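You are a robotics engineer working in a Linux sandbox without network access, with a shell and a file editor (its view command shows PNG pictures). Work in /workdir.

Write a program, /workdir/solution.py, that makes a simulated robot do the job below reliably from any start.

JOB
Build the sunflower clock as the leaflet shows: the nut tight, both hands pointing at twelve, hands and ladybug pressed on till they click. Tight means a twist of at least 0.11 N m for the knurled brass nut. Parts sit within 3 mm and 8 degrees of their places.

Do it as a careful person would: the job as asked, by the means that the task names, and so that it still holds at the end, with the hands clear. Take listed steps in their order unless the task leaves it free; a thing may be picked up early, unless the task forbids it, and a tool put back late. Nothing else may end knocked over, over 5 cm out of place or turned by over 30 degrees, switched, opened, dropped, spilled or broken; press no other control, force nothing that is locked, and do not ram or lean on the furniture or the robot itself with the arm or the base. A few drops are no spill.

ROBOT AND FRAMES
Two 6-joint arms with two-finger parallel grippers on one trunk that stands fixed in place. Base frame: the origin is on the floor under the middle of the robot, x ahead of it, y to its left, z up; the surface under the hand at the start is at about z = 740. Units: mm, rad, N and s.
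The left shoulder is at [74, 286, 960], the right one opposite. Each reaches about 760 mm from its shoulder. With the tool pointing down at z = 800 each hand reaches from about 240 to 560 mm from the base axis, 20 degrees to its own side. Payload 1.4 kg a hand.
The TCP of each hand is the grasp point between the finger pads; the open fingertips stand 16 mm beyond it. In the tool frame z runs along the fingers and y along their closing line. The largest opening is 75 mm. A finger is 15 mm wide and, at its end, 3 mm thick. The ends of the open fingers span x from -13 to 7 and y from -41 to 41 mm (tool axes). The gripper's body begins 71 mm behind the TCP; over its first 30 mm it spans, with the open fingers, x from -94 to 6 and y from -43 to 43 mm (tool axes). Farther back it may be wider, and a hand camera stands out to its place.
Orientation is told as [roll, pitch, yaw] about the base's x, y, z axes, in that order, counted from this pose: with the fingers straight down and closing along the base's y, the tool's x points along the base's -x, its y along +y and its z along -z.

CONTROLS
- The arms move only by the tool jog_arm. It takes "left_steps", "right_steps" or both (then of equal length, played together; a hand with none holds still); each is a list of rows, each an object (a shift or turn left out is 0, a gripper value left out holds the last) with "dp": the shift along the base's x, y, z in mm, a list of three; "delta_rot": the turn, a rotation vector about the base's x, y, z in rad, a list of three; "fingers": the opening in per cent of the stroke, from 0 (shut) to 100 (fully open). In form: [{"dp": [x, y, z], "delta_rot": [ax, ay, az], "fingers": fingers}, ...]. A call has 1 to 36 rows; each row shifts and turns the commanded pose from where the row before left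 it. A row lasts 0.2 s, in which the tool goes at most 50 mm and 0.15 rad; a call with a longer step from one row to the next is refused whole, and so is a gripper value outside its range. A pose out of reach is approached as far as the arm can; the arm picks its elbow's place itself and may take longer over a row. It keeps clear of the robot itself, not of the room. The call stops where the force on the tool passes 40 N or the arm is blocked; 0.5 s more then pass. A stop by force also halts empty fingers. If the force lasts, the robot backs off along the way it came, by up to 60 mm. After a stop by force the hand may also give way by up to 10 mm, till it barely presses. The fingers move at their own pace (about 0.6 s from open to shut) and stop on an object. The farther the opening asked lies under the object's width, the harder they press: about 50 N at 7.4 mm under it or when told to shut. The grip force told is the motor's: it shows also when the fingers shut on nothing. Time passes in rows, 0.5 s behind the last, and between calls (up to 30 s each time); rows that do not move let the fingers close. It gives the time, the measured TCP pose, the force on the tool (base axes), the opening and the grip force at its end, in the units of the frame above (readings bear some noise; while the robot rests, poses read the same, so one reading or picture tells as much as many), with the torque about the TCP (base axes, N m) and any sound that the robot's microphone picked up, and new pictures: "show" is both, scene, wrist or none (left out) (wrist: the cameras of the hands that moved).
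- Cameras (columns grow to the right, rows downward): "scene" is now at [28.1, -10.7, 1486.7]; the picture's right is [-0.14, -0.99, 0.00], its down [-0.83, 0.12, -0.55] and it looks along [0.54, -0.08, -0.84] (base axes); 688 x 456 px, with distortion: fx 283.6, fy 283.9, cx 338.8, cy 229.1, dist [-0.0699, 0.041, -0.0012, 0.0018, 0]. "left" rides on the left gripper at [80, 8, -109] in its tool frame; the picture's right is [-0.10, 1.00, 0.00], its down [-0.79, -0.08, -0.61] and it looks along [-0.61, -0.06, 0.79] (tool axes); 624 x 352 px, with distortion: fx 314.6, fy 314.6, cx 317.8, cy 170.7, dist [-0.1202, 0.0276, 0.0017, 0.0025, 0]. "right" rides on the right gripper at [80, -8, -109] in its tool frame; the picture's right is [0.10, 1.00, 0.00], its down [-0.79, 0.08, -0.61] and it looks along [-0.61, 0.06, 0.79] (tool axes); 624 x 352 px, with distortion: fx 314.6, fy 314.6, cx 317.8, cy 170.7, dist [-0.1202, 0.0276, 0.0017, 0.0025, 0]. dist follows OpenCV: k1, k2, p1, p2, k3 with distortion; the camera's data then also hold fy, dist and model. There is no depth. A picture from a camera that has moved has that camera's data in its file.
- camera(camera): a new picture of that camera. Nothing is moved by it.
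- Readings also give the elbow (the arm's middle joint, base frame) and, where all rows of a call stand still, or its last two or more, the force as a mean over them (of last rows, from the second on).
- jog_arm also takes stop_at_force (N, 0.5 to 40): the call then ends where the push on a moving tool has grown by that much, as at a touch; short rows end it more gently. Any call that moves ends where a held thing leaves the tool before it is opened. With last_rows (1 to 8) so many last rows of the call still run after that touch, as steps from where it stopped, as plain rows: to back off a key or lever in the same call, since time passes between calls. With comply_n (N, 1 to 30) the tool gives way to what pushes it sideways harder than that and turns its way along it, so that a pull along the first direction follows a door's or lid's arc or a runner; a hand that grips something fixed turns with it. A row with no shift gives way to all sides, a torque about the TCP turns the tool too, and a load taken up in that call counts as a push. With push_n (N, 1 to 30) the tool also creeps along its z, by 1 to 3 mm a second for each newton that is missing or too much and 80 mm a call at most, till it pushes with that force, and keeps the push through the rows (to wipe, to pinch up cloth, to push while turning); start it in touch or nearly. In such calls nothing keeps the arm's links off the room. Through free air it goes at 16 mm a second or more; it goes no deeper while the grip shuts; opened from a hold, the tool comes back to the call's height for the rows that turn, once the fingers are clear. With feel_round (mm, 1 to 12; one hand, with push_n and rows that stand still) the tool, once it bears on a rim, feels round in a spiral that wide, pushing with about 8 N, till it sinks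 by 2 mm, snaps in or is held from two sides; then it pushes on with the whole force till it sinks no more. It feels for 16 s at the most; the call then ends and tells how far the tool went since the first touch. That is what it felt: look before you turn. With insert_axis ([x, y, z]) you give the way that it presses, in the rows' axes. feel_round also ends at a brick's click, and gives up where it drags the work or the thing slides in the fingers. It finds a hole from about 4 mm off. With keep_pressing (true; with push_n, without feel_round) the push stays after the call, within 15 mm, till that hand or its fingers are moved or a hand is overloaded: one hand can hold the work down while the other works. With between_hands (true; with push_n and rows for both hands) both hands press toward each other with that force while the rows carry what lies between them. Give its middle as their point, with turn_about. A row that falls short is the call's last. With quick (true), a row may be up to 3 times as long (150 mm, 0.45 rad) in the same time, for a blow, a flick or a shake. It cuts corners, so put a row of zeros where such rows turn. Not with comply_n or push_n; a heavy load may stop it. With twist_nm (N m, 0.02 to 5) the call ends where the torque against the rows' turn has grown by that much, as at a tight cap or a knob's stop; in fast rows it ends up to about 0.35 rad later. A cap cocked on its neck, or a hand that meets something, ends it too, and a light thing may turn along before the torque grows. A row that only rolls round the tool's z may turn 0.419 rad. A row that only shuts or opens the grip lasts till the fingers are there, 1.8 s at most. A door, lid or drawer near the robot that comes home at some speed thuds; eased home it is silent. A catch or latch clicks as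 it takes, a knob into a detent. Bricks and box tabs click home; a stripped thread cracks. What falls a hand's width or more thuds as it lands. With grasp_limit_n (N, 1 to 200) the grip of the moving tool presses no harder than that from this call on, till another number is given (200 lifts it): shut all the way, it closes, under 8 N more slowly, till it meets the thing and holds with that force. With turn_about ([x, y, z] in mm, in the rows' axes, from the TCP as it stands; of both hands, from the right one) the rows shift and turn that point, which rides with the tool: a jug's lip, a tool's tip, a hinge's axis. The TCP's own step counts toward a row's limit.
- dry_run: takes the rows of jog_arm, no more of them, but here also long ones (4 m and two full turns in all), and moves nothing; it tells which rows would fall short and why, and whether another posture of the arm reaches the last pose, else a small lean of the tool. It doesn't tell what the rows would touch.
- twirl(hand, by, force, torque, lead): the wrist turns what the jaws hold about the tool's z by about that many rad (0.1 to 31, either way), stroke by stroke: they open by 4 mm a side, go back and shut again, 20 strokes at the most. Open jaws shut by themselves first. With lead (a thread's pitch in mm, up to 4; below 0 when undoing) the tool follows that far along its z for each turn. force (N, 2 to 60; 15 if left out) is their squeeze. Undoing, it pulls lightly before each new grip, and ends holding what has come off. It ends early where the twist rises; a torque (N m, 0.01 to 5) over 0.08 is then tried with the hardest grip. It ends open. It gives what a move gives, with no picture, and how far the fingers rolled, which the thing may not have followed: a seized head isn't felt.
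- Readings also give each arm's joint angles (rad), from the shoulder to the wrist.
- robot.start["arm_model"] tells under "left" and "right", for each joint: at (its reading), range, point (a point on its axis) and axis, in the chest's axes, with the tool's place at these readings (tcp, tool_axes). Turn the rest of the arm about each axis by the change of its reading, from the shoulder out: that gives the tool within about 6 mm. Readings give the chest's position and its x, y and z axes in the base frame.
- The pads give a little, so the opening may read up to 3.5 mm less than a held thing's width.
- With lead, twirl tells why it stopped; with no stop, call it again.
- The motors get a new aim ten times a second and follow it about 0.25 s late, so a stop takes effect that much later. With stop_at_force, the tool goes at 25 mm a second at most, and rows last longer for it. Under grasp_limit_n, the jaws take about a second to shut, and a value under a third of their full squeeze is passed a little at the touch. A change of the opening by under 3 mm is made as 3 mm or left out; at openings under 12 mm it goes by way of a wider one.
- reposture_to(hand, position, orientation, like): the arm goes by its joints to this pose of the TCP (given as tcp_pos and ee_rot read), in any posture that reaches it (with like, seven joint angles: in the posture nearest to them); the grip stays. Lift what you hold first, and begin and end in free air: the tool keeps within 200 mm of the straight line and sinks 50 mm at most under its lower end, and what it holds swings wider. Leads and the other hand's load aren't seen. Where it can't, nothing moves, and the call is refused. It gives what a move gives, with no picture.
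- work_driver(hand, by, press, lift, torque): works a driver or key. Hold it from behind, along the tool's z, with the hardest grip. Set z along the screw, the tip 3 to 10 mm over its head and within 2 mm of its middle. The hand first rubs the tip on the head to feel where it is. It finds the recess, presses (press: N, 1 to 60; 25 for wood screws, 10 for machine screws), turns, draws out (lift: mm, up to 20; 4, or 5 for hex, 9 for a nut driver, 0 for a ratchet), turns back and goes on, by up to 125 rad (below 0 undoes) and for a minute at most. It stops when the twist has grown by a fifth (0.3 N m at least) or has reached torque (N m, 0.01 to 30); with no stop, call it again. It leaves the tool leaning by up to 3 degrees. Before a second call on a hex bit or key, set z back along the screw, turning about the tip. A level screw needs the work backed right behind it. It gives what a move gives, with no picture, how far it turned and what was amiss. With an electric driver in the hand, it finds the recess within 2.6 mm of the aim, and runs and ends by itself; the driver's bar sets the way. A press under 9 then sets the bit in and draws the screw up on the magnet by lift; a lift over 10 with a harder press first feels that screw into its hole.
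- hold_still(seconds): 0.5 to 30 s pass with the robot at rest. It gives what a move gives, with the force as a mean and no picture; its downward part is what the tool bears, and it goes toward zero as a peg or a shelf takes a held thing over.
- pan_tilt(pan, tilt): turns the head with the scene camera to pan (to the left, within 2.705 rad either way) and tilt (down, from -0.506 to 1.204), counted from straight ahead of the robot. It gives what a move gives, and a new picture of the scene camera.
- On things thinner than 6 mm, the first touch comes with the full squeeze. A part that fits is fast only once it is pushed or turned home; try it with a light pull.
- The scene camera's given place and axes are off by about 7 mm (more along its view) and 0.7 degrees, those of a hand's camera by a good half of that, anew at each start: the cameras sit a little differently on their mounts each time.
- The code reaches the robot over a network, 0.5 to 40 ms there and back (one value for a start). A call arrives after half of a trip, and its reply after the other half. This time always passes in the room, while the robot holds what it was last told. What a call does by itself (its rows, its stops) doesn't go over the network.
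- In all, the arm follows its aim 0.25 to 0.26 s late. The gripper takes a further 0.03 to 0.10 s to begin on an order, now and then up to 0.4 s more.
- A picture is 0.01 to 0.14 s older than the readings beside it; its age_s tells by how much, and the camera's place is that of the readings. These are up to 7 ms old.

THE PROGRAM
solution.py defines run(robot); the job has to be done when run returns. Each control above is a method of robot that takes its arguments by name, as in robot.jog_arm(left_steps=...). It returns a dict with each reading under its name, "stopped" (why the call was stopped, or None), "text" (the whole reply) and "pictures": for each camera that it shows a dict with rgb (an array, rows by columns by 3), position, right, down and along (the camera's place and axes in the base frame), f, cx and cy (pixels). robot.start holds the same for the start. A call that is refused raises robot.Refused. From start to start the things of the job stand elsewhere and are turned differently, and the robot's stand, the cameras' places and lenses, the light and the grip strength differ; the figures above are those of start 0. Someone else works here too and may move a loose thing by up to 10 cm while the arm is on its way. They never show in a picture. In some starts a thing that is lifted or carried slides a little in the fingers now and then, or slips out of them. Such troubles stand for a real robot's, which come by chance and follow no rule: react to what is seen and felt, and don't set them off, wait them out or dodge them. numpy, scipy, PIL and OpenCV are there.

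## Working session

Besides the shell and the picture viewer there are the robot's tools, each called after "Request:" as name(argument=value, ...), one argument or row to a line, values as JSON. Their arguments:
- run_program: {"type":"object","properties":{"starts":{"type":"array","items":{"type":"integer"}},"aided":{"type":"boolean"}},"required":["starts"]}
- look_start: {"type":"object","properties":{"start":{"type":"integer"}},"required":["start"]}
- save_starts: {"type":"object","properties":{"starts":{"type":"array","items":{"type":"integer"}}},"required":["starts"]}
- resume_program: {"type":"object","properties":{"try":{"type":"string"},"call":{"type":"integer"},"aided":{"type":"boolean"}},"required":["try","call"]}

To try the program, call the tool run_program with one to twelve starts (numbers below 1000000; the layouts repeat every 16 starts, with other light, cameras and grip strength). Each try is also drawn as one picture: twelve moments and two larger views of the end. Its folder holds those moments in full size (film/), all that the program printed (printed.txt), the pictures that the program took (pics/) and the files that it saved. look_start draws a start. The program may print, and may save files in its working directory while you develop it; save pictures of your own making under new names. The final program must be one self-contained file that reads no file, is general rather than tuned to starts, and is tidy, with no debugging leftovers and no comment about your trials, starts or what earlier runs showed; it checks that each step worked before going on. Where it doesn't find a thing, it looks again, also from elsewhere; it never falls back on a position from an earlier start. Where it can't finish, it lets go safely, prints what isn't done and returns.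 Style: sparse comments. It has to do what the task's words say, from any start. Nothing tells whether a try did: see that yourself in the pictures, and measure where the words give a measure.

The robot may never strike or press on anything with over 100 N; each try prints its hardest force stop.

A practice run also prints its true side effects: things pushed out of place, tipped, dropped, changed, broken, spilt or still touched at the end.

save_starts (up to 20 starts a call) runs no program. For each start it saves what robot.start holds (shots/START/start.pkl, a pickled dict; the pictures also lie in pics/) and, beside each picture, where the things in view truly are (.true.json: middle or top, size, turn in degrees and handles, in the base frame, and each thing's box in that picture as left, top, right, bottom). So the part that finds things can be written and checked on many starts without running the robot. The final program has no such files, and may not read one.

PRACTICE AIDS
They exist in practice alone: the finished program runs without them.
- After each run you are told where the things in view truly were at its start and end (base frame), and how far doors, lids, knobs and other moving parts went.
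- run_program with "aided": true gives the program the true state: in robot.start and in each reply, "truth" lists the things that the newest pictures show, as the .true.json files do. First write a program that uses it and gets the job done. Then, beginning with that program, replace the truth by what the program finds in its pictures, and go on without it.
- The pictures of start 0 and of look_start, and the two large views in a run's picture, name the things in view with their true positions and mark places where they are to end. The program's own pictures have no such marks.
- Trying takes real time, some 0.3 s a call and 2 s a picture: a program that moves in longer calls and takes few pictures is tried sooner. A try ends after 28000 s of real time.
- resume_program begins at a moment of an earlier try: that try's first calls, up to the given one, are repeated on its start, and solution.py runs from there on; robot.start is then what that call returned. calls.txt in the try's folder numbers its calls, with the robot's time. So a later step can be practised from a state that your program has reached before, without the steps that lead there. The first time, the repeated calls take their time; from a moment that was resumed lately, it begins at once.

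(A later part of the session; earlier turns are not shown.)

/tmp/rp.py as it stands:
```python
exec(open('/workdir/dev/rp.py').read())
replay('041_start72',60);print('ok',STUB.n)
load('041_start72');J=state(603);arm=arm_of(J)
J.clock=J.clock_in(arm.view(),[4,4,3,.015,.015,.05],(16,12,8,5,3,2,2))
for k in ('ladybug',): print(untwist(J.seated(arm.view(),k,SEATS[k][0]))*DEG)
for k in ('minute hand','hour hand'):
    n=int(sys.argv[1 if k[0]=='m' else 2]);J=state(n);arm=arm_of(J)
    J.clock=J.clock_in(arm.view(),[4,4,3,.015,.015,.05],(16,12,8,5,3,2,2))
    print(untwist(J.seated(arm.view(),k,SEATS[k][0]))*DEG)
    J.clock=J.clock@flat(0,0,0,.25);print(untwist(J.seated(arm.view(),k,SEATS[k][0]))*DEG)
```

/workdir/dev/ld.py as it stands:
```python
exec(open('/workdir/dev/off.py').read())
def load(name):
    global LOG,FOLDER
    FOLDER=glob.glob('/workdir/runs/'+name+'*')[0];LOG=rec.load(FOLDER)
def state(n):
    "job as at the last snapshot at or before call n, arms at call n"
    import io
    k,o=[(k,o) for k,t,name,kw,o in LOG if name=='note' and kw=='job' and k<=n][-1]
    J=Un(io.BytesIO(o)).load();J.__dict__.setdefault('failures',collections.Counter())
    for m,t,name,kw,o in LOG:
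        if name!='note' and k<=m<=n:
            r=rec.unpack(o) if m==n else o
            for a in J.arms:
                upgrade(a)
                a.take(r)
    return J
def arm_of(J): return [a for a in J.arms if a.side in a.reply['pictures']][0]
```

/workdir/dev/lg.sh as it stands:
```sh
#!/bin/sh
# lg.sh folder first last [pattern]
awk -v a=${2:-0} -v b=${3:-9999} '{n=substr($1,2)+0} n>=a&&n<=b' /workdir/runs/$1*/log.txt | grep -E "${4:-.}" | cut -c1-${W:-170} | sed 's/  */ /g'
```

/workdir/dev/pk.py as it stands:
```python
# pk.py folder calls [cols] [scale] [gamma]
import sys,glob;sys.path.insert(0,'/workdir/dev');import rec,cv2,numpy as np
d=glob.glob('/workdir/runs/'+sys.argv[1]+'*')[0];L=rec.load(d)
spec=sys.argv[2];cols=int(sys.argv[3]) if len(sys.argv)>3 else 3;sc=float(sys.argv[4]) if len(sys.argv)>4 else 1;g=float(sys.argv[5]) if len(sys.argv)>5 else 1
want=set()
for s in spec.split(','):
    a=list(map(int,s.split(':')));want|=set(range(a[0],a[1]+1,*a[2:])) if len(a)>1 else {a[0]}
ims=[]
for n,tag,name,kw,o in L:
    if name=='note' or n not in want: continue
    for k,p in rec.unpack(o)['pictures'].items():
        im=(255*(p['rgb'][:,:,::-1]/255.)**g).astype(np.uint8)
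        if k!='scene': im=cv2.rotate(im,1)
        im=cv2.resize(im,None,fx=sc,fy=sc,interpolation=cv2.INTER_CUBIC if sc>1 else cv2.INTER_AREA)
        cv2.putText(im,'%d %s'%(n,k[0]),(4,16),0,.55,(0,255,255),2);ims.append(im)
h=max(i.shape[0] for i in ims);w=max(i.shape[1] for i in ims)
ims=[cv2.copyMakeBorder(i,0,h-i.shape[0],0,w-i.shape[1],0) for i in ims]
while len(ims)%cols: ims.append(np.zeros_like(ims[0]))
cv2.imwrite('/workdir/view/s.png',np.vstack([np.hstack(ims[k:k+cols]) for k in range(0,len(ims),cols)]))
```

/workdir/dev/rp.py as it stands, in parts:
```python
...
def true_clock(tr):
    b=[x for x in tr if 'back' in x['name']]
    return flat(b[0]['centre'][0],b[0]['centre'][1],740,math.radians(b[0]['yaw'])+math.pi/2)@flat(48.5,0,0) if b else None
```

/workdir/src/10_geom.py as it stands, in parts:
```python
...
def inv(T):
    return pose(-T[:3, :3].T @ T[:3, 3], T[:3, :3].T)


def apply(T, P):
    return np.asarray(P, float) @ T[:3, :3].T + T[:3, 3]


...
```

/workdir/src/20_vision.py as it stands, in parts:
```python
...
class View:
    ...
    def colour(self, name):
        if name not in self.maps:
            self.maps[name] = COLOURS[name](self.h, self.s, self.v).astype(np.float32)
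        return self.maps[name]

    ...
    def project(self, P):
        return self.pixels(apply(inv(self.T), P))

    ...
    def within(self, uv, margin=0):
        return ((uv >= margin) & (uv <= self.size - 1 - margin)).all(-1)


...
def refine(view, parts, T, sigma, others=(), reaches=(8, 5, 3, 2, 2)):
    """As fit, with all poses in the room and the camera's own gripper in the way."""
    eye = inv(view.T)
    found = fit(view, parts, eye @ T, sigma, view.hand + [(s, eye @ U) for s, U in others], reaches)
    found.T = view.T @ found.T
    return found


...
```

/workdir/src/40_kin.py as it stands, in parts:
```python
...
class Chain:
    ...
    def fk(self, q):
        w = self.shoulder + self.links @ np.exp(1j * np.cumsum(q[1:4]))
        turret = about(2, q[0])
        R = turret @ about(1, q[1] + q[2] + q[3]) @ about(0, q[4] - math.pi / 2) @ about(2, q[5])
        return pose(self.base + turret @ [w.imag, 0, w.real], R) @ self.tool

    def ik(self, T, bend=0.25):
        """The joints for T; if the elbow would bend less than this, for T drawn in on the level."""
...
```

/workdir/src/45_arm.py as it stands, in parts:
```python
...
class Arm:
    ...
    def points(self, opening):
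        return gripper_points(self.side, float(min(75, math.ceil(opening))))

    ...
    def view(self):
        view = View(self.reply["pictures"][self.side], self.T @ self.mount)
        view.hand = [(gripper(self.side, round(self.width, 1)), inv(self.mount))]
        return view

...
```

```bash
cd /workdir && python dev/pk.py 046_start119 14,220,246,365 2 1 1; W=170 dev/lg.sh 046_start119 221 246 'clock|TROUBLE|PLAN|over|survey|hover' | cut -c1-120
```

```text
[224] survey [] [('nut', array([ 331., -449.])), ('hou', array([ 373., -461.])), ('min', array([ 414., -471.])), ('yel',
[228] PLAN yellow petal [369.6 120.1] ('right', -0.35, 0) seat [58.9 34. ] via None
[233] clock 0.77 192 [ 4.8 9.1 3.3 0.7 -0.8 0.2]
[233] over [-9.3 -5.8 27.6 0.1 0.3 -0.7]
[234] clock 0.73 172 [ 3.7 1.8 0.2 -0. -0.2 -0.4]
[234] hover [-3. 0.6 17.6 0.1 0.2 0.3]
[246] clock 0.00 0 [-0. 0.3 0. -0. -0. 0. ]
[246] TROUBLE the clock isn't where it was
```

View /workdir/view/s.png

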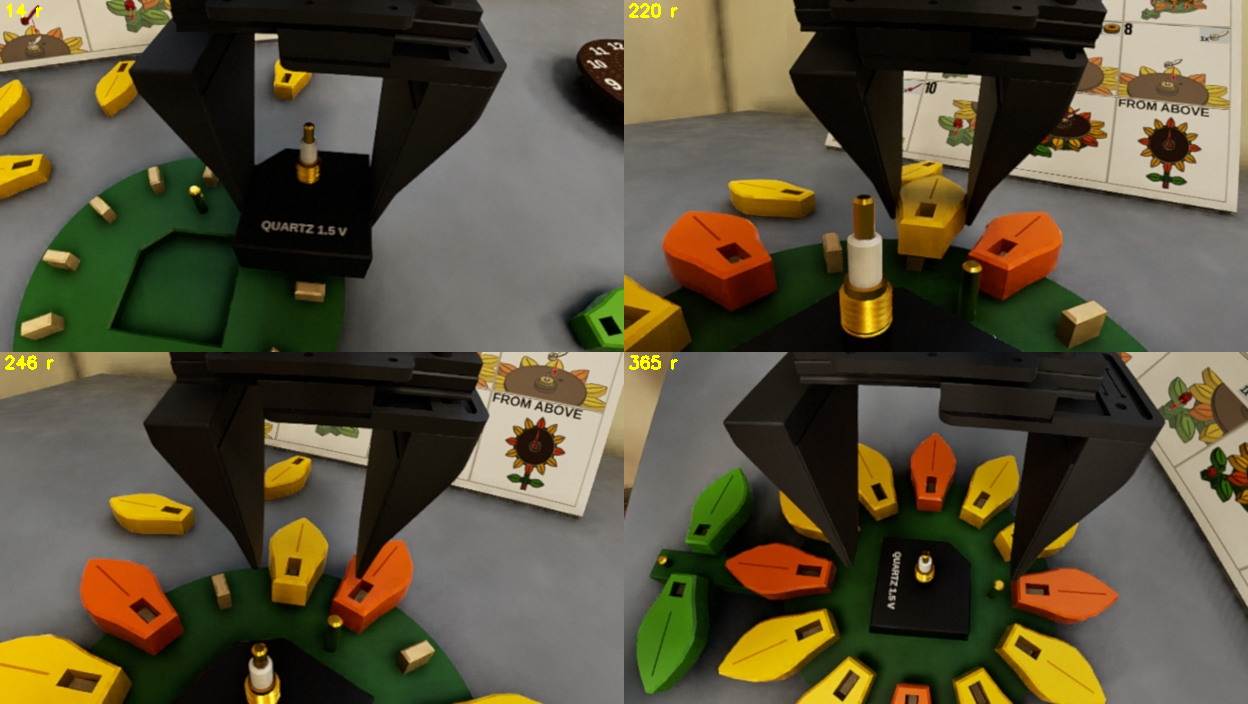

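```bash
cd /workdir && cat src/20_vision*
```

```text
# ---------------------------------------------------------------- pictures

def ramp(x, a, b):
    return np.clip((x - a) / (b - a), 0, 1)


def band(x, a, b, c, d):
    return ramp(x, a, b) * ramp(x, d, c)


# Membership in a colour class by hue, saturation and value (the table's value is 1).
COLOURS = {
    "green": lambda h, s, v: band(h, 72, 88, 150, 170) * ramp(s, 0.2, 0.45) * ramp(v, 0.05, 0.12),
    "leaf": lambda h, s, v: band(h, 66, 78, 112, 125) * ramp(s, 0.3, 0.6) * ramp(v, 0.15, 0.3),
    "yellow": lambda h, s, v: band(h, 30, 38, 62, 75) * ramp(s, 0.35, 0.65) * ramp(v, 0.3, 0.5),
    "orange": lambda h, s, v: band(h, 4, 11, 30, 42) * ramp(s, 0.35, 0.65) * ramp(v, 0.3, 0.5),
    "red": lambda h, s, v: band(h, -30, -15, 10, 22) * ramp(s, 0.35, 0.6) * ramp(v, 0.25, 0.45),
    "wood": lambda h, s, v: band(h, 10, 22, 55, 80) * ramp(s, 0.1, 0.22) * ramp(v, 0.3, 0.55),
    "brass": lambda h, s, v: band(h, 15, 25, 58, 70) * ramp(s, 0.6, 0.8) * ramp(v, 0.2, 0.35),
    "pin": lambda h, s, v: band(h, 10, 20, 60, 76) * ramp(s, 0.4, 0.65),
    "brown": lambda h, s, v: band(h, -25, -8, 35, 50) * ramp(s, 0.18, 0.42) * ramp(v, 1.35, 1.0),
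    "white": lambda h, s, v: ramp(s, 0.38, 0.18) * ramp(v, 0.6, 1.0),
    "black": lambda h, s, v: ramp(v, 0.75, 0.4),
    "dark": lambda h, s, v: ramp(np.log(v + 0.03), -0.2, -1.75),
    "bright": lambda h, s, v: ramp(s, 0.3, 0.18) * ramp(v, 1.2, 1.4),
    "table": lambda h, s, v: ramp(s, 0.3, 0.18) * ramp(v, 0.4, 0.6),
}
# A channel that is clipped was brighter still; the bright things here are warm in colour.
CLIPPED = np.array([0.2, 0.1, 0.0], np.float32)


class View:
    """A picture with its lens and the camera's pose T in the room."""

    def __init__(self, pic, T=None):
        self.K = np.array([[pic["f"], 0, pic["cx"]], [0, pic["fy"], pic["cy"]], [0, 0, 1]])
        self.dist = np.array(pic["dist"], float)
        given = pose(pic["position"], np.array([pic["right"], pic["down"], pic["along"]]).T)
        self.T = given if T is None else T
        self.raw = pic["rgb"]
        self.size = np.array(self.raw.shape[1::-1])
        rgb = self.raw.astype(np.float32)
        few = rgb[::3, ::3].reshape(-1, 3)
        top = few.max(1)
        grey = (top - few.min(1) < 0.24 * top) & (top > 70) & (top < 225)
        table = np.median(few[grey], axis=0) if grey.sum() > 300 else np.array([135.0, 132.0, 128.0])
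        rgb *= 1 + ramp(rgb, 245, 255) * CLIPPED
        self.rgb = cv2.GaussianBlur(rgb / table.astype(np.float32), (0, 0), 0.6)
        h, self.s, self.v = cv2.split(cv2.cvtColor(self.rgb, cv2.COLOR_RGB2HSV))
        self.h = np.where(h > 270, h - 360, h)
        self.maps, self.hand = {}, []

    def colour(self, name):
        if name not in self.maps:
            self.maps[name] = COLOURS[name](self.h, self.s, self.v).astype(np.float32)
        return self.maps[name]

    def pixels(self, X):
        """Pixels of points given in the camera's frame."""
        k1, k2, p1, p2, k3 = self.dist
        z = np.maximum(X[..., 2], 1.0)
        x, y = np.clip(X[..., 0] / z, -3, 3), np.clip(X[..., 1] / z, -3, 3)
        r = x * x + y * y
        g = 1 + r * (k1 + r * (k2 + r * k3))
        u = x * g + 2 * p1 * x * y + p2 * (r + 2 * x * x)
        w = y * g + 2 * p2 * x * y + p1 * (r + 2 * y * y)
        return np.stack([u * self.K[0, 0] + self.K[0, 2], w * self.K[1, 1] + self.K[1, 2]], -1)

    def project(self, P):
        return self.pixels(apply(inv(self.T), P))

    def rays(self, uv):
        """Directions in the camera's frame, with a depth of 1."""
        uv = np.asarray(uv, float).reshape(-1, 1, 2)
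        xy = cv2.undistortPointsIter(uv, self.K, self.dist, None, None, (1, 12, 0)).reshape(-1, 2)
        return np.c_[xy, np.ones(len(xy))]

    def masked(self):
        """Where the camera's own gripper fills the picture."""
        mask = np.zeros(self.v.shape, np.uint8)
        for shape, T in self.hand:
            X = apply(T, shape.points)
            for k in range(len(shape.colours)):
                mine = X[(shape.solid == k) & (np.hypot(X[:, 0], X[:, 1]) < 1.7 * X[:, 2])]
                if len(mine):
                    cv2.fillConvexPoly(mask, cv2.convexHull(self.pixels(mine).round().astype(np.int32)), 1)
        return cv2.dilate(mask, np.ones((7, 7), np.uint8))

    def within(self, uv, margin=0):
        return ((uv >= margin) & (uv <= self.size - 1 - margin)).all(-1)


def sample(image, uv):
    uv = uv.astype(np.float32)
    return cv2.remap(image, uv[..., 0], uv[..., 1], cv2.INTER_LINEAR, borderMode=cv2.BORDER_REPLICATE)


class Shape:
    """Solids as (colour, rings from bottom to top), and holes as (colour, outline, colour inside)."""

    def __init__(self, solids, holes=(), step=2.0):
        self.colours = [c for c, _ in solids]
        self.corners = np.vstack([r for _, rings in solids for r in rings])
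        self.blocks = [np.vstack(rings) for _, rings in solids]
        self.rims = [rim for _, rim, _ in holes]
        self.radius, self.top = np.linalg.norm(self.corners[:, :2], axis=1).max(), self.corners[:, 2].max()
        self.middle = (self.blocks[0].max(0) + self.blocks[0].min(0)) / 2
        self.bound = np.linalg.norm(self.corners - self.middle, axis=1).max()
        self.planes, self.balls, edges = [], [], []
        for k, (_, rings) in enumerate(solids):
            pts = np.vstack(rings)
            eq = ConvexHull(pts).equations
            self.planes.append(eq[np.unique(eq.round(3), axis=0, return_index=True)[1]])
            mid = (pts.max(0) + pts.min(0)) / 2
            self.balls.append((mid, np.linalg.norm(pts - mid, axis=1).max()))
            nxt = [np.roll(r, -1, 0) for r in rings]
            sides = [unit(np.cross(b1 - a0, b0 - a1) * -1) for a0, a1, b0, b1 in zip(rings, nxt, rings[1:], nxt[1:])]
            sides = [s * np.sign((s * (r - r.mean(0))).sum()) for s, r in zip(sides, rings)]
            caps = [np.tile(unit(np.cross(r, n).sum(0)) * sign, (len(r), 1))
                    for r, n, sign in ((rings[0], nxt[0], -1), (rings[-1], nxt[-1], 1))]
            faces = [caps[0]] + sides + [caps[1]]
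            for i, r in enumerate(rings):
                edges += [(*e, k, -1) for e in zip(r, nxt[i], faces[i], faces[i + 1])]
            for i, s in enumerate(sides):
                edges += [(*e, k, -1) for e in zip(rings[i], rings[i + 1], np.roll(s, 1, 0), s)]
        self.walls, self.starts = np.vstack(self.planes), np.cumsum([0] + [len(p) for p in self.planes[:-1]])
        self.holes = [(c, inner) for c, _, inner in holes]
        for j, (_, rim, _) in enumerate(holes):
            nxt = np.roll(rim, -1, 0)
            up = unit(np.cross(rim, nxt).sum(0))
            edges += [(a, b, up, np.cross(up, unit(b - a)), -1, j) for a, b in zip(rim, nxt)]
        a, b, n1, n2, solid, hole = (np.array(x) for x in zip(*edges))
        self.a, self.b = a, b  #D
        count = np.maximum(1, np.round(np.linalg.norm(b - a, axis=1) / step)).astype(int)
        self.edge = np.repeat(np.arange(len(a)), count)
        self.t = np.concatenate([(np.arange(n) + 0.5) / n for n in count])[:, None]
        e = self.edge
        self.points = a[e] + (b - a)[e] * self.t
        self.along = unit(b - a)[e]
        self.weight = np.minimum(1.0, np.linalg.norm(b - a, axis=1) / step)[e]
        self.n1, self.n2, self.solid, self.hole = n1[e], n2[e], solid[e], hole[e]


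def cast(rays, things, skip=None):
    """Depth and colour of what rays from the camera meet first; things are (shape, pose in the camera)."""
    depth = np.full(len(rays), np.inf)
    colour = np.full(len(rays), "", dtype="U8")
    length = (rays * rays).sum(1)
    for i, (shape, T) in enumerate(things):
        m = apply(T, shape.middle)
        if (m @ m - (rays @ m) ** 2 / length).min() > shape.bound ** 2:
            continue
        o, d = inv(T)[:3, 3], rays @ T[:3, :3]
        for k, (eq, (mid, radius)) in enumerate(zip(shape.planes, shape.balls)):
            m = mid - o
            near = m @ m - (d @ m) ** 2 / length < radius ** 2
            if i == 0 and skip is not None:
                near &= skip != k
            idx = np.flatnonzero(near)
            if not len(idx):
                continue
            slope = d[idx] @ eq[:, :3].T
            t = -(eq[:, :3] @ o + eq[:, 3]) / np.where(np.abs(slope) < 1e-9, 1e-9, slope)
            enter = np.where(slope < -1e-9, t, -np.inf).max(1)
            leave = np.where(slope >= -1e-9, t, np.inf).min(1)
            hit = (enter < leave) & (enter > 0) & (enter < depth[idx])
            depth[idx[hit]] = enter[hit]
            colour[idx[hit]] = shape.colours[k]
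    return depth, colour


def outline(view, shape, T, others, margin=2.5):
    """Visible outline samples of a shape at T (camera frame): indices, outward normals, colours within and without."""
    sight = inv(T)[:3, 3] - shape.points
    f1, f2 = (shape.n1 * sight).sum(1), (shape.n2 * sight).sum(1)
    idx = np.flatnonzero(np.where(shape.hole < 0, f1 * f2 < 0, f1 > 0.25 * np.linalg.norm(sight, axis=1)))
    X = apply(T, shape.points[idx])
    uv = view.pixels(X)
    keep = view.within(uv, 4) & (X[:, 2] > 20)
    idx, X, uv = idx[keep], X[keep], uv[keep]
    if not len(idx):
        return idx, uv, np.array([], "U8"), np.array([], "U8"), np.zeros(0)
    tangent = view.pixels(X + 0.5 * shape.along[idx] @ T[:3, :3].T) - uv
    span = np.linalg.norm(tangent, axis=1)
    normal = unit(np.c_[tangent[:, 1], -tangent[:, 0]])
    hole = shape.hole[idx]
    out = np.where(hole[:, None] < 0, shape.n1[idx] + shape.n2[idx], shape.n2[idx])
    normal *= np.sign(((view.pixels(X + 0.5 * out @ T[:3, :3].T) - uv) * normal).sum(1))[:, None]
    inner = np.array([shape.colours[s] if h < 0 else shape.holes[h][0] for s, h in zip(shape.solid[idx], hole)], "U8")
    things = [(shape, T)] + list(others)
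    skip = shape.solid[idx]
    depth, colour = cast(view.rays(np.r_[uv - margin * normal, uv + margin * normal]), things, np.r_[skip, skip])
    (d_in, d_out), (c_in, outer) = np.split(depth, 2), np.split(colour, 2)
    slack = X[:, 2] - 2.5 * margin * X[:, 2] / view.K[0, 0]
    outer = np.where(hole < 0, outer, np.array([shape.holes[h][1] if h >= 0 else "" for h in hole], "U8"))
    keep = ((d_in > slack) | ((c_in == inner) & (hole < 0))) & (d_out > slack) & (outer != inner)
    weight = shape.weight[idx] * np.minimum(1.0, span * 2 * X[:, 2] / view.K[0, 0]) ** 2
    return idx[keep], normal[keep], inner[keep], outer[keep], weight[keep]


def edges_near(view, uv, normal, inner, outer, reach):
    """Offset along each normal to the nearest edge with the right colour within, and its strength."""
    s = np.arange(-reach - 3, reach + 3.01, 0.5)
    grid = uv[:, None] + s[None, :, None] * normal[:, None]
    member = np.zeros(grid.shape[:2], np.float32)
    for name in set(inner):
        rows = inner == name
        member[rows] = sample(view.colour({"black": "dark"}.get(name, name)), grid[rows])
    rgb = sample(view.rgb, grid)
    dark = outer == "hole"
    member[dark] = rgb[dark].max(2) / np.maximum(rgb[dark].max((1, 2)), 0.2)[:, None]
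    drop = (member[:, 2:-10] + member[:, 4:-8] - member[:, 8:-4] - member[:, 10:-2]) / 2
    k = (drop * np.exp(-0.25 * (s[6:-6] / reach) ** 2)).argmax(1)
    n = np.arange(len(uv))
    strength, k = drop[n, k], k + 6
    within, without = rgb[n, k - 5], rgb[n, k + 5]
    # Judged across the part's own colour, its shading doesn't shift the edge.
    own = unit(within)
    vivid = ~dark & ~np.isin(inner, ("black", "brown", "white")) & ~np.isin(outer, ("black", "brown"))
    axis = without - within
    axis -= own * (own * axis).sum(1, keepdims=True) * np.where(vivid & (inner != "wood"), 0.85, 0.0)[:, None]
    line = (rgb * unit(axis)[:, None]).sum(2)
    slope = np.pad(line[:, 2:] - line[:, :-2], ((0, 0), (1, 1)))
    window = k[:, None] + np.arange(-4, 5)
    j = window[n, slope[n[:, None], window].argmax(1)]
    a, b, c = slope[n, j - 1], slope[n, j], slope[n, j + 1]
    offset = s[j] + 0.5 * np.clip(0.5 * (a - c) / np.minimum(a - 2 * b + c, -1e-6), -1, 1)
    return offset, ramp(strength, 0.15, 0.5) * ramp(b, 0.01, 0.04)


class Fit:
    """A pose, how many outline samples should show at it, and how many of them do."""

    def __init__(self, T, total=0.0, count=0.0):
        self.T, self.total, self.count, self.share = T, total, count, count / max(total, 1e-9)

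    def good(self, share=0.6, count=20):
        return self.share >= share and self.count >= count


def fit(view, parts, T, sigma, others=(), reaches=(8, 5, 3, 2, 2)):
    """Refines the pose T (camera frame) of a group of (shape, pose in the group) on its outlines.

    sigma is the doubt about the prior pose, in the group's own axes. Others may hide parts of it."""
    prior = T
    firm = 1 / np.asarray(sigma, float) ** 2
    P = drawn = None
    for reach in reaches:
        if P is None or np.abs(view.pixels(apply(T, P)) - drawn).mean() > 1.0:
            found = []
            for i, (shape, at) in enumerate(parts):
                rest = [(s, T @ a) for j, (s, a) in enumerate(parts) if j != i] + list(others)
                idx, normal, inner, outer, weight = outline(view, shape, T @ at, rest)
                found.append((apply(at, shape.points[idx]), normal, inner, outer, weight))
            P, normal, inner, outer, weight = (np.concatenate(x) for x in zip(*found))
            if len(P) < 6:
                return Fit(T)
            drawn = view.pixels(apply(T, P))
        uv = view.pixels(apply(T, P))
        offset, strength = edges_near(view, uv, normal, inner, outer, reach)
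        goal = (uv * normal).sum(1) + offset
        for scale in np.maximum(0.5, reach * np.array([0.6, 0.4, 0.25, 0.2])):
            here = (view.pixels(apply(T, P)) * normal).sum(1)
            J = np.stack([((view.pixels(apply(T @ twist(d), P)) * normal).sum(1) - here) / d.sum()
                          for d in np.diag([1e-2] * 3 + [1e-4] * 3)], 1)
            miss = goal - here
            w = weight * strength / (1 + (miss / scale) ** 2) ** 2 / max(1.0, scale) ** 2
            H = J.T @ (J * w[:, None])
            T = T @ twist(np.linalg.solve(H + np.diag(firm), J.T @ (w * miss) - firm * untwist(inv(prior) @ T)))
    return Fit(T, weight.sum(), weight[(np.abs(miss) < 1.2) & (strength > 0.3)].sum())


def refine(view, parts, T, sigma, others=(), reaches=(8, 5, 3, 2, 2)):
    """As fit, with all poses in the room and the camera's own gripper in the way."""
    eye = inv(view.T)
    found = fit(view, parts, eye @ T, sigma, view.hand + [(s, eye @ U) for s, U in others], reaches)
    found.T = view.T @ found.T
    return found


def gap(points, things):
    """The least distance of points from things, given as (shape, pose); at most 30."""
    least = 30.0
    for shape, T in things:
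        P = (points - T[:3, 3]) @ T[:3, :3]
        P = P[(np.hypot(P[:, 0], P[:, 1]) < shape.radius + least) & (P[:, 2] < shape.top + least)]
        if len(P):
            out = P @ shape.walls[:, :3].T + shape.walls[:, 3]
            least = min(least, np.maximum.reduceat(out, shape.starts, axis=1).min())
    return least
```

```bash
cd /workdir && cat src/35_find* ; cat dev/rp.py dev/off.py
```

```text
# ---------------------------------------------------------------- finding things

def overhead(view, z, box, mm):
    """The pixels of a grid on the plane z (rows along y), and which of them show it."""
    x, y = np.meshgrid(np.arange(box[0], box[1], mm), np.arange(box[2], box[3], mm))
    X = apply(inv(view.T), np.stack([x, y, np.full(x.shape, float(z))], -1))
    uv = view.pixels(X)
    known = view.within(uv) & (np.hypot(X[..., 0], X[..., 1]) < 1.7 * X[..., 2])
    if view.hand:
        known &= sample(view.masked, uv) == 0
    return uv, known


def stencil(parts, mm, yaw):
    """Weights for each colour that a group shows from above, and for a band around it; its origin is in the middle."""
    blocks = [(c, apply(T, b)) for s, T in parts for c, b in zip(s.colours, s.blocks)]
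    blocks += [("hole", apply(T, rim) + UP * 0.1) for s, T in parts for rim in s.rims]
    skirt = 0.35 * min(parts[0][0].top, 22) + mm
    n = math.ceil((max(np.linalg.norm(b[:, :2], axis=1).max() for _, b in blocks) + skirt + 8) / mm)
    names = sorted({c for c, _ in blocks})
    fine = np.zeros((6 * n + 3,) * 2, np.uint8)
    for c, b in sorted(blocks, key=lambda block: block[1][:, 2].max()):
        points = ((turned(b[:, :2], yaw) / mm + n) * 3 + 1).round().astype(np.int32)
        cv2.fillConvexPoly(fine, cv2.convexHull(points), names.index(c) + 1)
    away = cv2.distanceTransform((fine == 0).astype(np.uint8), cv2.DIST_L2, 3) * mm / 3

    def coarse(mask):
        return cv2.resize(mask.astype(np.float32), (2 * n + 1,) * 2, interpolation=cv2.INTER_AREA)

    masks = {c: coarse(fine == k + 1) for k, c in enumerate(names) if c != "hole"}
    masks = {c: m for c, m in masks.items() if m.sum() > 0.03 * (fine > 0).sum() / 9}
    area, band_ = sum(m.sum() for m in masks.values()), coarse((away > skirt) & (away < skirt + 7))
    return {c: m / area for c, m in masks.items()}, band_ / band_.sum()


def spot(view, parts, z, box, most=1, bare=True, least=0.55):
    """Rough poses of a group that lies at the height z within box, with bare table around it or not."""
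    main = parts[0][0]
    size = max(norm(T[:2, 3]) + s.radius for s, T in parts)
    mm = 4.0 if size > 70 else 2.5 if size > 30 else 1.5
    wide = np.array(box) + np.array([-1, 1, -1, 1]) * (size + 20)
    uv, known = overhead(view, z + 1.2 * main.middle[2], wide, mm)

    @functools.lru_cache(maxsize=None)
    def layer(colour):
        return np.where(known, sample(view.colour({"white": "bright"}.get(colour, colour)), uv), np.float32(0.4))

    rest = np.minimum(layer("table") if bare else 1, 1.1 - layer(main.colours[0]))
    count = 1 if main in (SHAPES["dial"], SHAPES["nut"]) else 72 if size > 150 else 24 if size > 30 else 12
    best, which = np.zeros_like(rest), np.zeros_like(rest)
    for yaw in np.arange(count) * 2 * math.pi / count:
        inside, outside = stencil(parts, mm, yaw)
        score = sum(cv2.filter2D(layer(c), -1, m) for c, m in inside.items()) * cv2.filter2D(rest, -1, outside)
        which[score > best] = yaw
        best = np.maximum(best, score)
    found = []
    while len(found) < most and best.max() > least:
        row, col = np.unravel_index(best.argmax(), best.shape)
        T = flat(wide[0] + col * mm, wide[2] + row * mm, z, which[row, col])
        cv2.circle(best, (int(col), int(row)), int(0.4 * main.radius / mm), 0, -1)
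        apart = all(norm(apply(T, main.middle) - apply(U, main.middle)) > 0.55 * main.radius for U in found)
        if apart and box[0] <= T[0, 3] <= box[1] and box[2] <= T[1, 3] <= box[3]:
            found.append(T)
    return found


def around(T, reach):
    return T[0, 3] - reach, T[0, 3] + reach, T[1, 3] - reach, T[1, 3] + reach


@functools.lru_cache(maxsize=None)
def numerals():
    image = np.zeros((640, 640), np.uint8)
    for hour in range(1, 13):
        (w, h), _ = cv2.getTextSize(str(hour), cv2.FONT_HERSHEY_SIMPLEX, 2.3, 10)
        x, y = 320 + 252 * math.sin(hour * math.pi / 6), 320 - 252 * math.cos(hour * math.pi / 6)
        cv2.putText(image, str(hour), (round(x - w / 2), round(y + h / 2 - 3)), cv2.FONT_HERSHEY_SIMPLEX, 2.3, 255, 10)
    return cv2.GaussianBlur(image.astype(np.float32), (0, 0), 3)


def dial_heading(view, T):
    """The dial's pose with x toward its twelve, and how far that reading leads the next best."""
    a, r = np.meshgrid(np.arange(360) * math.pi / 180, np.arange(52.0, 75.0))
    P = np.stack([r * np.cos(a), r * np.sin(a), np.full(a.shape, 5.0)], -1)
    uv = view.project(apply(T, P))
    known = view.within(uv) & ((sample(view.masked, uv) == 0) if view.hand else True)
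    if known.mean() < 0.3:
        return T, 0.0
    seen = sample(view.rgb[..., 2], uv)
    seen = (seen - seen[known].mean()) * known
    model = sample(numerals(), 319.5 - 4 * P[..., 1::-1])
    model -= model.mean()
    rolled = [np.roll(model, k, 1) * known for k in range(360)]
    match = np.array([(m * seen).sum() / (norm(m) * norm(seen) + 1e-9) for m in rolled])
    k = int(match.argmax())
    match = np.roll(match, -k)
    k += 0.5 * (match[-1] - match[1]) / min(match[-1] - 2 * match[0] + match[1], -1e-9)
    return T @ flat(0, 0, 0, math.radians(k)), match[0] - match[15:-15].max()


def ladybug_heading(view, T, span):
    """The ladybug's pose, turned by at most span so that its spots and its head lie where the picture shows them."""
    red = view.rgb[..., 0]
    specks = cv2.GaussianBlur(1 - red / (cv2.morphologyEx(red, cv2.MORPH_CLOSE, np.ones((7, 7))) + 0.05), (0, 0), 0.7)
    body = sample(red, view.project(apply(T, ring(circle(4), 16)))[None]).mean()
    shifts = np.array(list(itertools.product(np.arange(-2, 2.1, 0.25), repeat=2)))
    turns, scores = np.arange(-span, span, 0.015), []
    for a in turns:
        U = T @ flat(0, 0, 0, a)
        sight = unit(inv(U)[:3] @ view.T[:, 3])
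        facing = ramp(unit(SPOTS - [0, 0, 8]) @ sight, 0.0, 0.5)
        score = sample(specks, view.project(apply(U, SPOTS)) + shifts[:, None]) @ facing / facing.sum()
        head = sample(red, view.project(apply(U, [[11, 0, 7]]))[None]).item()
        head = ramp(sight[0], -0.3, 0) * (0.35 * ramp(head / body, 0.6, 0.3) - 0.15)
        scores.append((score - 0.01 * (shifts ** 2).sum(1)).max() + head - 0.04 * ramp(abs(a), 0, 0.5))
    return T @ flat(0, 0, 0, turns[np.argmax(scores)])


def find_leaflet(view):
    """The leaflet as a wedge that leans back from its foot, or None."""
    box, mm = (450, 1300, -800, 800), 4.0
    uv, known = overhead(view, TABLE, box, mm)
    for level in (1.3, 1.2, 1.1, 1.4):
        paper = known & (sample(view.s, uv) < 0.24) & (sample(view.v, uv) > level)
        paper = cv2.morphologyEx(paper.astype(np.uint8), cv2.MORPH_CLOSE, np.ones((5, 5), np.uint8))
        for contour in sorted(cv2.findContours(paper, cv2.RETR_EXTERNAL, cv2.CHAIN_APPROX_NONE)[0], key=len)[:-4:-1]:
            hull = cv2.approxPolyDP(cv2.convexHull(contour), 3, True)[:, 0] * mm + box[::2]
            for a, b in zip(hull, np.roll(hull, -1, 0)):
                mid, along = (a + b) / 2, a - b
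                if 395 < norm(along) < 445 and abs(along[0]) < 0.5 * along[1] and 500 < mid[0] < 900 and abs(mid[1]) < 400:
                    return flat(*mid, TABLE, math.atan2(-along[0], along[1]))
    return None


def find_left_edge(view):
    """The y at which the grey table gives way to the wall behind it, or None."""
    box, mm = (320, 860, 340, 780), 4.0
    uv, known = overhead(view, TABLE, box, mm)
    s, v = sample(view.s, uv), sample(view.v, uv)
    known &= (v > 0.55) & (s < 0.6)
    steps = np.where(known[6:] & known[:-6], s[6:] - s[:-6], np.nan)
    rise = np.array([np.nanmedian(row) if np.isfinite(row).sum() > 20 else 0.0 for row in steps])
    rows = np.flatnonzero(rise > 0.6 * rise.max())
    return box[2] + mm * (rows[0] + 5.5) if rise.max() > 0.08 else None
# replay of a recorded run: replay(name, upto) -> job
exec(open('/workdir/dev/ld.py').read())
class Stub:
    class Refused(Exception): pass
    def __init__(s,L,upto):
        s.L=[(n,name,kw,o) for n,t,name,kw,o in L if name!='note'];s.start=rec.unpack(s.L[0][3]);s.n=0;s.upto=upto;s.off=0;s.last=s.start
    def __getattr__(s,name):
        def call(**kw):
            if s.n>=s.upto or s.n+1>=len(s.L): raise Halt()
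            s.n+=1;n,nm,k,o=s.L[s.n]
            if nm!=name or ('show' in kw and kw['show']!=k['show']) or set(kw)!=set(k): print('DIVERGED at',n);raise Halt()
            s.last=rec.unpack(o);return s.last
        return call
def replay(name,upto=9999):
    global STUB,JOB
    load(name);STUB=Stub(LOG,upto);JOB=Job(STUB)
    try: JOB.work()
    except (Halt,Trouble) as e: pass
    return JOB
def true_clock(tr):
    b=[x for x in tr if 'back' in x['name']]
    return flat(b[0]['centre'][0],b[0]['centre'][1],740,math.radians(b[0]['yaw'])+math.pi/2)@flat(48.5,0,0) if b else None
import glob,pickle,json,sys,os
for f in sorted(glob.glob(os.environ.get('SRC','/workdir/src')+'/[0-9]*.py'))+['/workdir/dev/h.py']: exec(compile(open(f).read(),f,'exec'))
exec('def draw'+open('/workdir/dev/v.py').read().split('def draw')[1].split('def bundle')[0])
```

```bash
cd /workdir && cat > /tmp/c.py <<'E'
exec(open('/workdir/dev/ld.py').read())
load('046_start119')
for n in (13,14,219,220,234,245,246,364,365,366):
    o=[o for k,t,name,kw,o in LOG if name!='note' and k==n][0]
    if not o['pictures']: continue
    J=state(n);a=arm_of(J);v=a.view()
    tr=o.get('truth',[]);b=[x for x in tr if 'back' in x['name']]
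    rgb=v.raw.astype(np.float32);few=rgb[::3,::3].reshape(-1,3);top=few.max(1);grey=(top-few.min(1)<0.24*top)&(top>70)&(top<225)
    print(n,'clock',J.clock[:3,3],'true',b and (b[0]['centre'],b[0]['yaw']),'table',np.median(few[grey],axis=0),'green %.3f'%v.colour('green').mean())
E
python /tmp/c.py
```

```text
13 clock [ 494.2 -128.5  740. ] true ([431.0, -45.0, 758.0], -107.0) table [100.  99.  97.] green 0.060
14 clock [ 494.2 -128.5  740. ] true ([431.0, -45.0, 758.0], -107.0) table [123. 120. 117.] green 0.186
219 clock [476.7 -53.6 743.3] true ([430.0, -45.0, 758.0], -107.0) table [117. 115. 113.] green 0.023
220 clock [475.1 -59.  738. ] true ([430.0, -45.0, 758.0], -107.0) table [119. 117. 116.] green 0.075
234 clock [475.1 -59.  738. ] true ([430.0, -45.0, 758.0], -107.0) table [120. 118. 116.] green 0.085
246 clock [486.4 -50.8 741.3] true ([430.0, -45.0, 758.0], -107.0) table [117. 116. 114.] green 0.099
364 clock [ 494.2 -106.5  742.8] true ([446.0, -95.0, 758.0], -107.0) table [96. 96. 93.] green 0.082
365 clock [ 494.2 -106.5  742.8] true ([446.0, -95.0, 758.0], -107.0) table [112. 110. 107.] green 0.156
```

```bash
cd /workdir && cat > /tmp/c.py <<'E'
exec(open('/workdir/dev/ld.py').read())
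load('046_start119')
ims=[]
for n in (220,246,364,365):
    J=state(n);a=arm_of(J);v=a.view()
    p=a.reply['pictures'][a.side]
    print(n,a.side,a.T[:3,3],a.reply['right_tcp_pos'],a.reply['right_ee_rot'],p.get('age_s'),a.reply['stopped'],[k for k in a.reply if 'reach' in k])
    f=refine(v,J.built,J.clock,[4,4,3,0.015,0.015,0.02],[],(8,5,3,2,2));print(f.share,f.total)
    im=v.raw.copy()
    for s,T in J.built:
        for u in v.project(apply(J.clock@T,s.points[::2])):
            if v.within(u): im[int(u[1]),int(u[0])]=(0,255,255)
    ims.append(im)
cv2.imwrite('view/s.png',np.vstack([np.hstack(ims[:2]),np.hstack(ims[2:])])[...,::-1])
E
python /tmp/c.py
```

```text
220 right [557.5 -40.7 785.6] [554.0, -26.9, 804.5] [0.031, -0.715, 0.237] 0.018 None []
0.06282532609279937 270.4058604636615
246 right [575.6 -29.4 826.1] [572.9, -15.7, 838.4] [0.021, -0.469, 0.213] 0.014 None []
0.005040864628305516 191.12263553296393
364 right [370.7 -16.7 816.6] [362.2, 8.2, 818.7] [-0.061, -0.08, 1.281] 0.017 None []
0.791295096501414 529.8805317646794
365 right [520.2 -92.7 850. ] [516.4, -78.0, 854.1] [-0.211, 0.012, 1.22] 0.03 None []
0.035098902378571974 947.4069695599939
```

View /workdir/view/s.png

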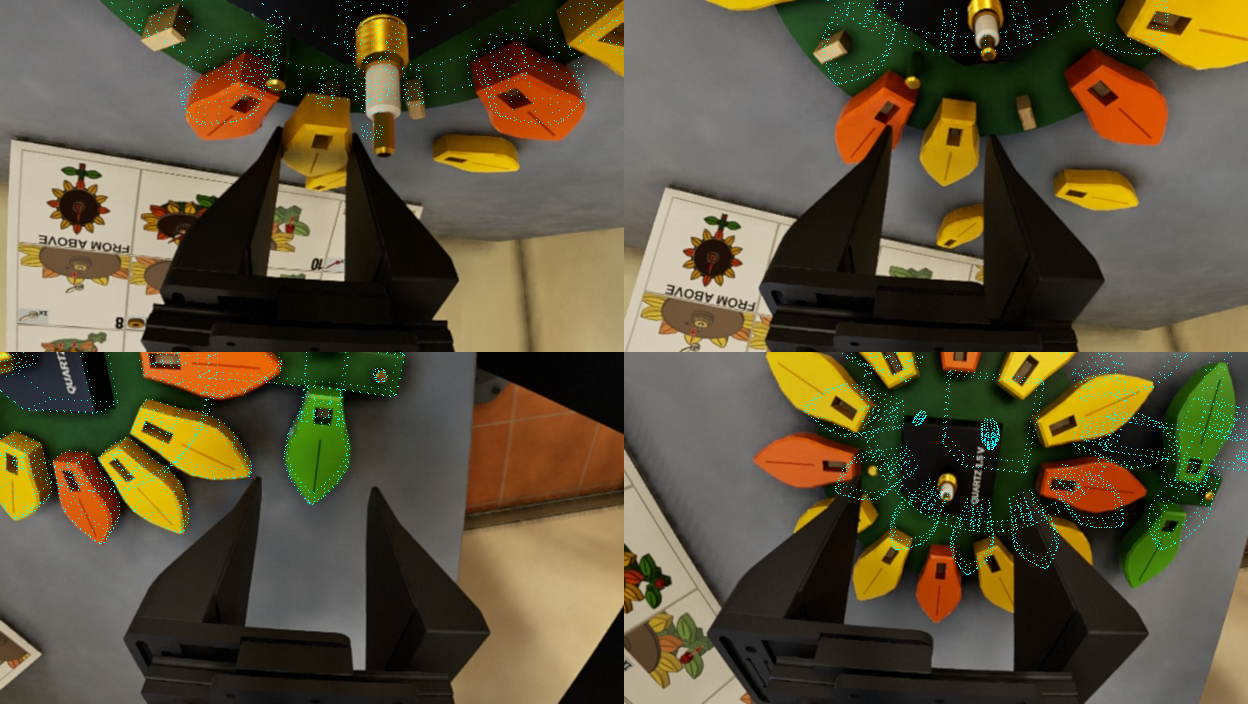

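```bash
cd /workdir && cat > /tmp/c.py <<'E'
exec(open('/workdir/dev/rp.py').read())
load('046_start119')
np.set_printoptions(precision=3)
for n in (218,219,220,233,234,245,246,247,363,364,365,366,371):
    J=state(n);a=J.arms[0]
    o=a.reply
    kw=[kw for k,t,name,kw,o in LOG if name!='note' and k==n][0]
    print(n,len(kw.get('right_steps',[])),np.array(o['right_joint angles']),a.q,o['right_contact_force'],o['right_moment'],o['t'])
    if 'right' in o['pictures'] and o.get('truth'):
        v=a.view();C=true_clock(o['truth']);best=None
        if C is None: continue
        for dp in np.arange(-0.3,0.31,0.05):
          for dy in (-0.1,0,0.1):
            v.T=a.chain.fk(a.joints+np.array([0,0,0,dp,dy,0]))@a.mount
            f=refine(v,J.built,C,[10,10,10,0.1,0.1,0.1],[],(14,8,5,3,2,2))
            if best is None or f.share>best[0]: best=(f.share,C@inv(f.T)@v.T)
        U=best[1]@inv(a.mount)
        print('     share %.2f'%best[0],'dq',(a.chain.ik(U)-a.joints)*1e3,'dp',(U-a.T)[:3,3])
E
python /tmp/c.py
```

```text
218 2 [0.339 1.25  0.    0.773 0.503 1.997 0.642] [0.337 1.252 0.771 0.504 1.997 0.642] [0.5, 0.5, 0.9] [0.06, 0.02, -0.02] 412.2
     share 1.00 dq [ -3.81  -48.613  93.184 -13.87   -0.082  -5.922] dp [-12.8    -7.045  -1.176]
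219 10 [0.552 0.812 0.    1.403 0.19  1.737 0.236] [0.552 0.811 1.406 0.187 1.738 0.237] [3.5, 1.4, -0.6] [-0.04, 0.01, -0.02] 414.8
     share 0.75 dq [  1.635 -27.687  46.956 -46.39   15.024   7.12 ] dp [-0.37  -1.753  3.9  ]
220 4 [0.536 0.857 0.    1.44  0.145 1.735 0.227] [0.535 0.857 1.439 0.146 1.735 0.227] [0.1, 0.1, -0.7] [0.03, 0.04, 0.01] 416.4
     share 0.52 dq [-4.942  0.583 -2.399 22.191 -0.039  1.637] dp [-2.432 -4.421 -1.593]
233 11 [0.513 1.108 0.    0.81  0.782 1.681 0.283] [0.512 1.109 0.809 0.781 1.679 0.28 ] [-4.7, -3.1, -1.2] [-0.01, -0.05, -0.02] 455.7
     share 0.72 dq [ -6.058 -57.488 114.565 -56.384   9.852   8.281] dp [-5.973 -8.567 -0.829]
234 4 [0.525 1.192 0.    0.686 0.813 1.682 0.276] [0.525 1.191 0.689 0.811 1.683 0.277] [-3.9, -3.5, 0.0] [0.01, -0.03, -0.03] 457.2
     share 0.67 dq [ -3.939 -90.181 182.046 -90.668   5.624   4.548] dp [-9.902 -9.001 -1.306]
245 1 [0.52  1.251 0.    0.63  0.812 1.688 0.274] [0.52  1.255 0.625 0.815 1.689 0.275] [-3.6, -2.5, 0.4] [0.01, -0.02, 0.01] 468.3
246 4 [0.518 1.211 0.    0.522 0.955 1.688 0.274] [0.518 1.211 0.52  0.954 1.687 0.274] [-12.2, -6.9, -1.8] [0.02, -0.01, 0.03] 469.6
     share 0.53 dq [   3.637 -125.792  351.621 -114.778   23.266   16.579] dp [-36.73  -22.555 -29.191]
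247 2 [0.518 1.244 0.    0.552 0.953 1.688 0.274] [0.518 1.243 0.553 0.952 1.688 0.274] [-2.5, -0.5, -1.7] [-0.05, 0.01, 0.0] 472.1
363 1 [ 0.845  0.85   0.     1.424  0.764  1.592 -0.433] [ 0.845  0.85   1.423  0.766  1.591 -0.433] [-0.9, -1.9, -0.7] [0.01, 0.0, 0.0] 709.1
364 4 [ 0.846  0.798  0.     1.349  0.897  1.593 -0.435] [ 0.846  0.799  1.347  0.897  1.593 -0.434] [0.2, 0.6, -0.5] [0.01, -0.03, 0.04] 710.5
     share 0.80 dq [ -0.564 -11.121  34.01  -26.52    1.145  -0.236] dp [-1.846 -2.698 -3.436]
365 8 [ 0.562  1.131  0.     0.611  1.278  1.744 -0.67 ] [ 0.562  1.133  0.608  1.28   1.745 -0.67 ] [-6.1, -3.7, -2.8] [0.34, -0.54, -0.01] 714.2
     share 0.73 dq [  -2.027  -75.795  264.127 -101.053    2.824    6.755] dp [-26.029 -17.789 -25.547]
366 4 [ 0.567  1.134  0.     0.599  1.272  1.749 -0.667] [ 0.566  1.133  0.601  1.271  1.749 -0.668] [-3.6, -1.9, -2.3] [0.15, -0.28, 0.01] 717.5
371 23 [ 0.576  1.15   0.     0.595  1.271  1.745 -0.653] [ 0.576  1.147  0.601  1.267  1.745 -0.654] [-6.6, -3.3, -3.7] [0.47, -0.62, -0.01] 737.5
     share 0.82 dq [  -1.326 -139.393  278.834 -164.743    5.947    6.107] dp [-9.765 -7.891 -3.245]
```

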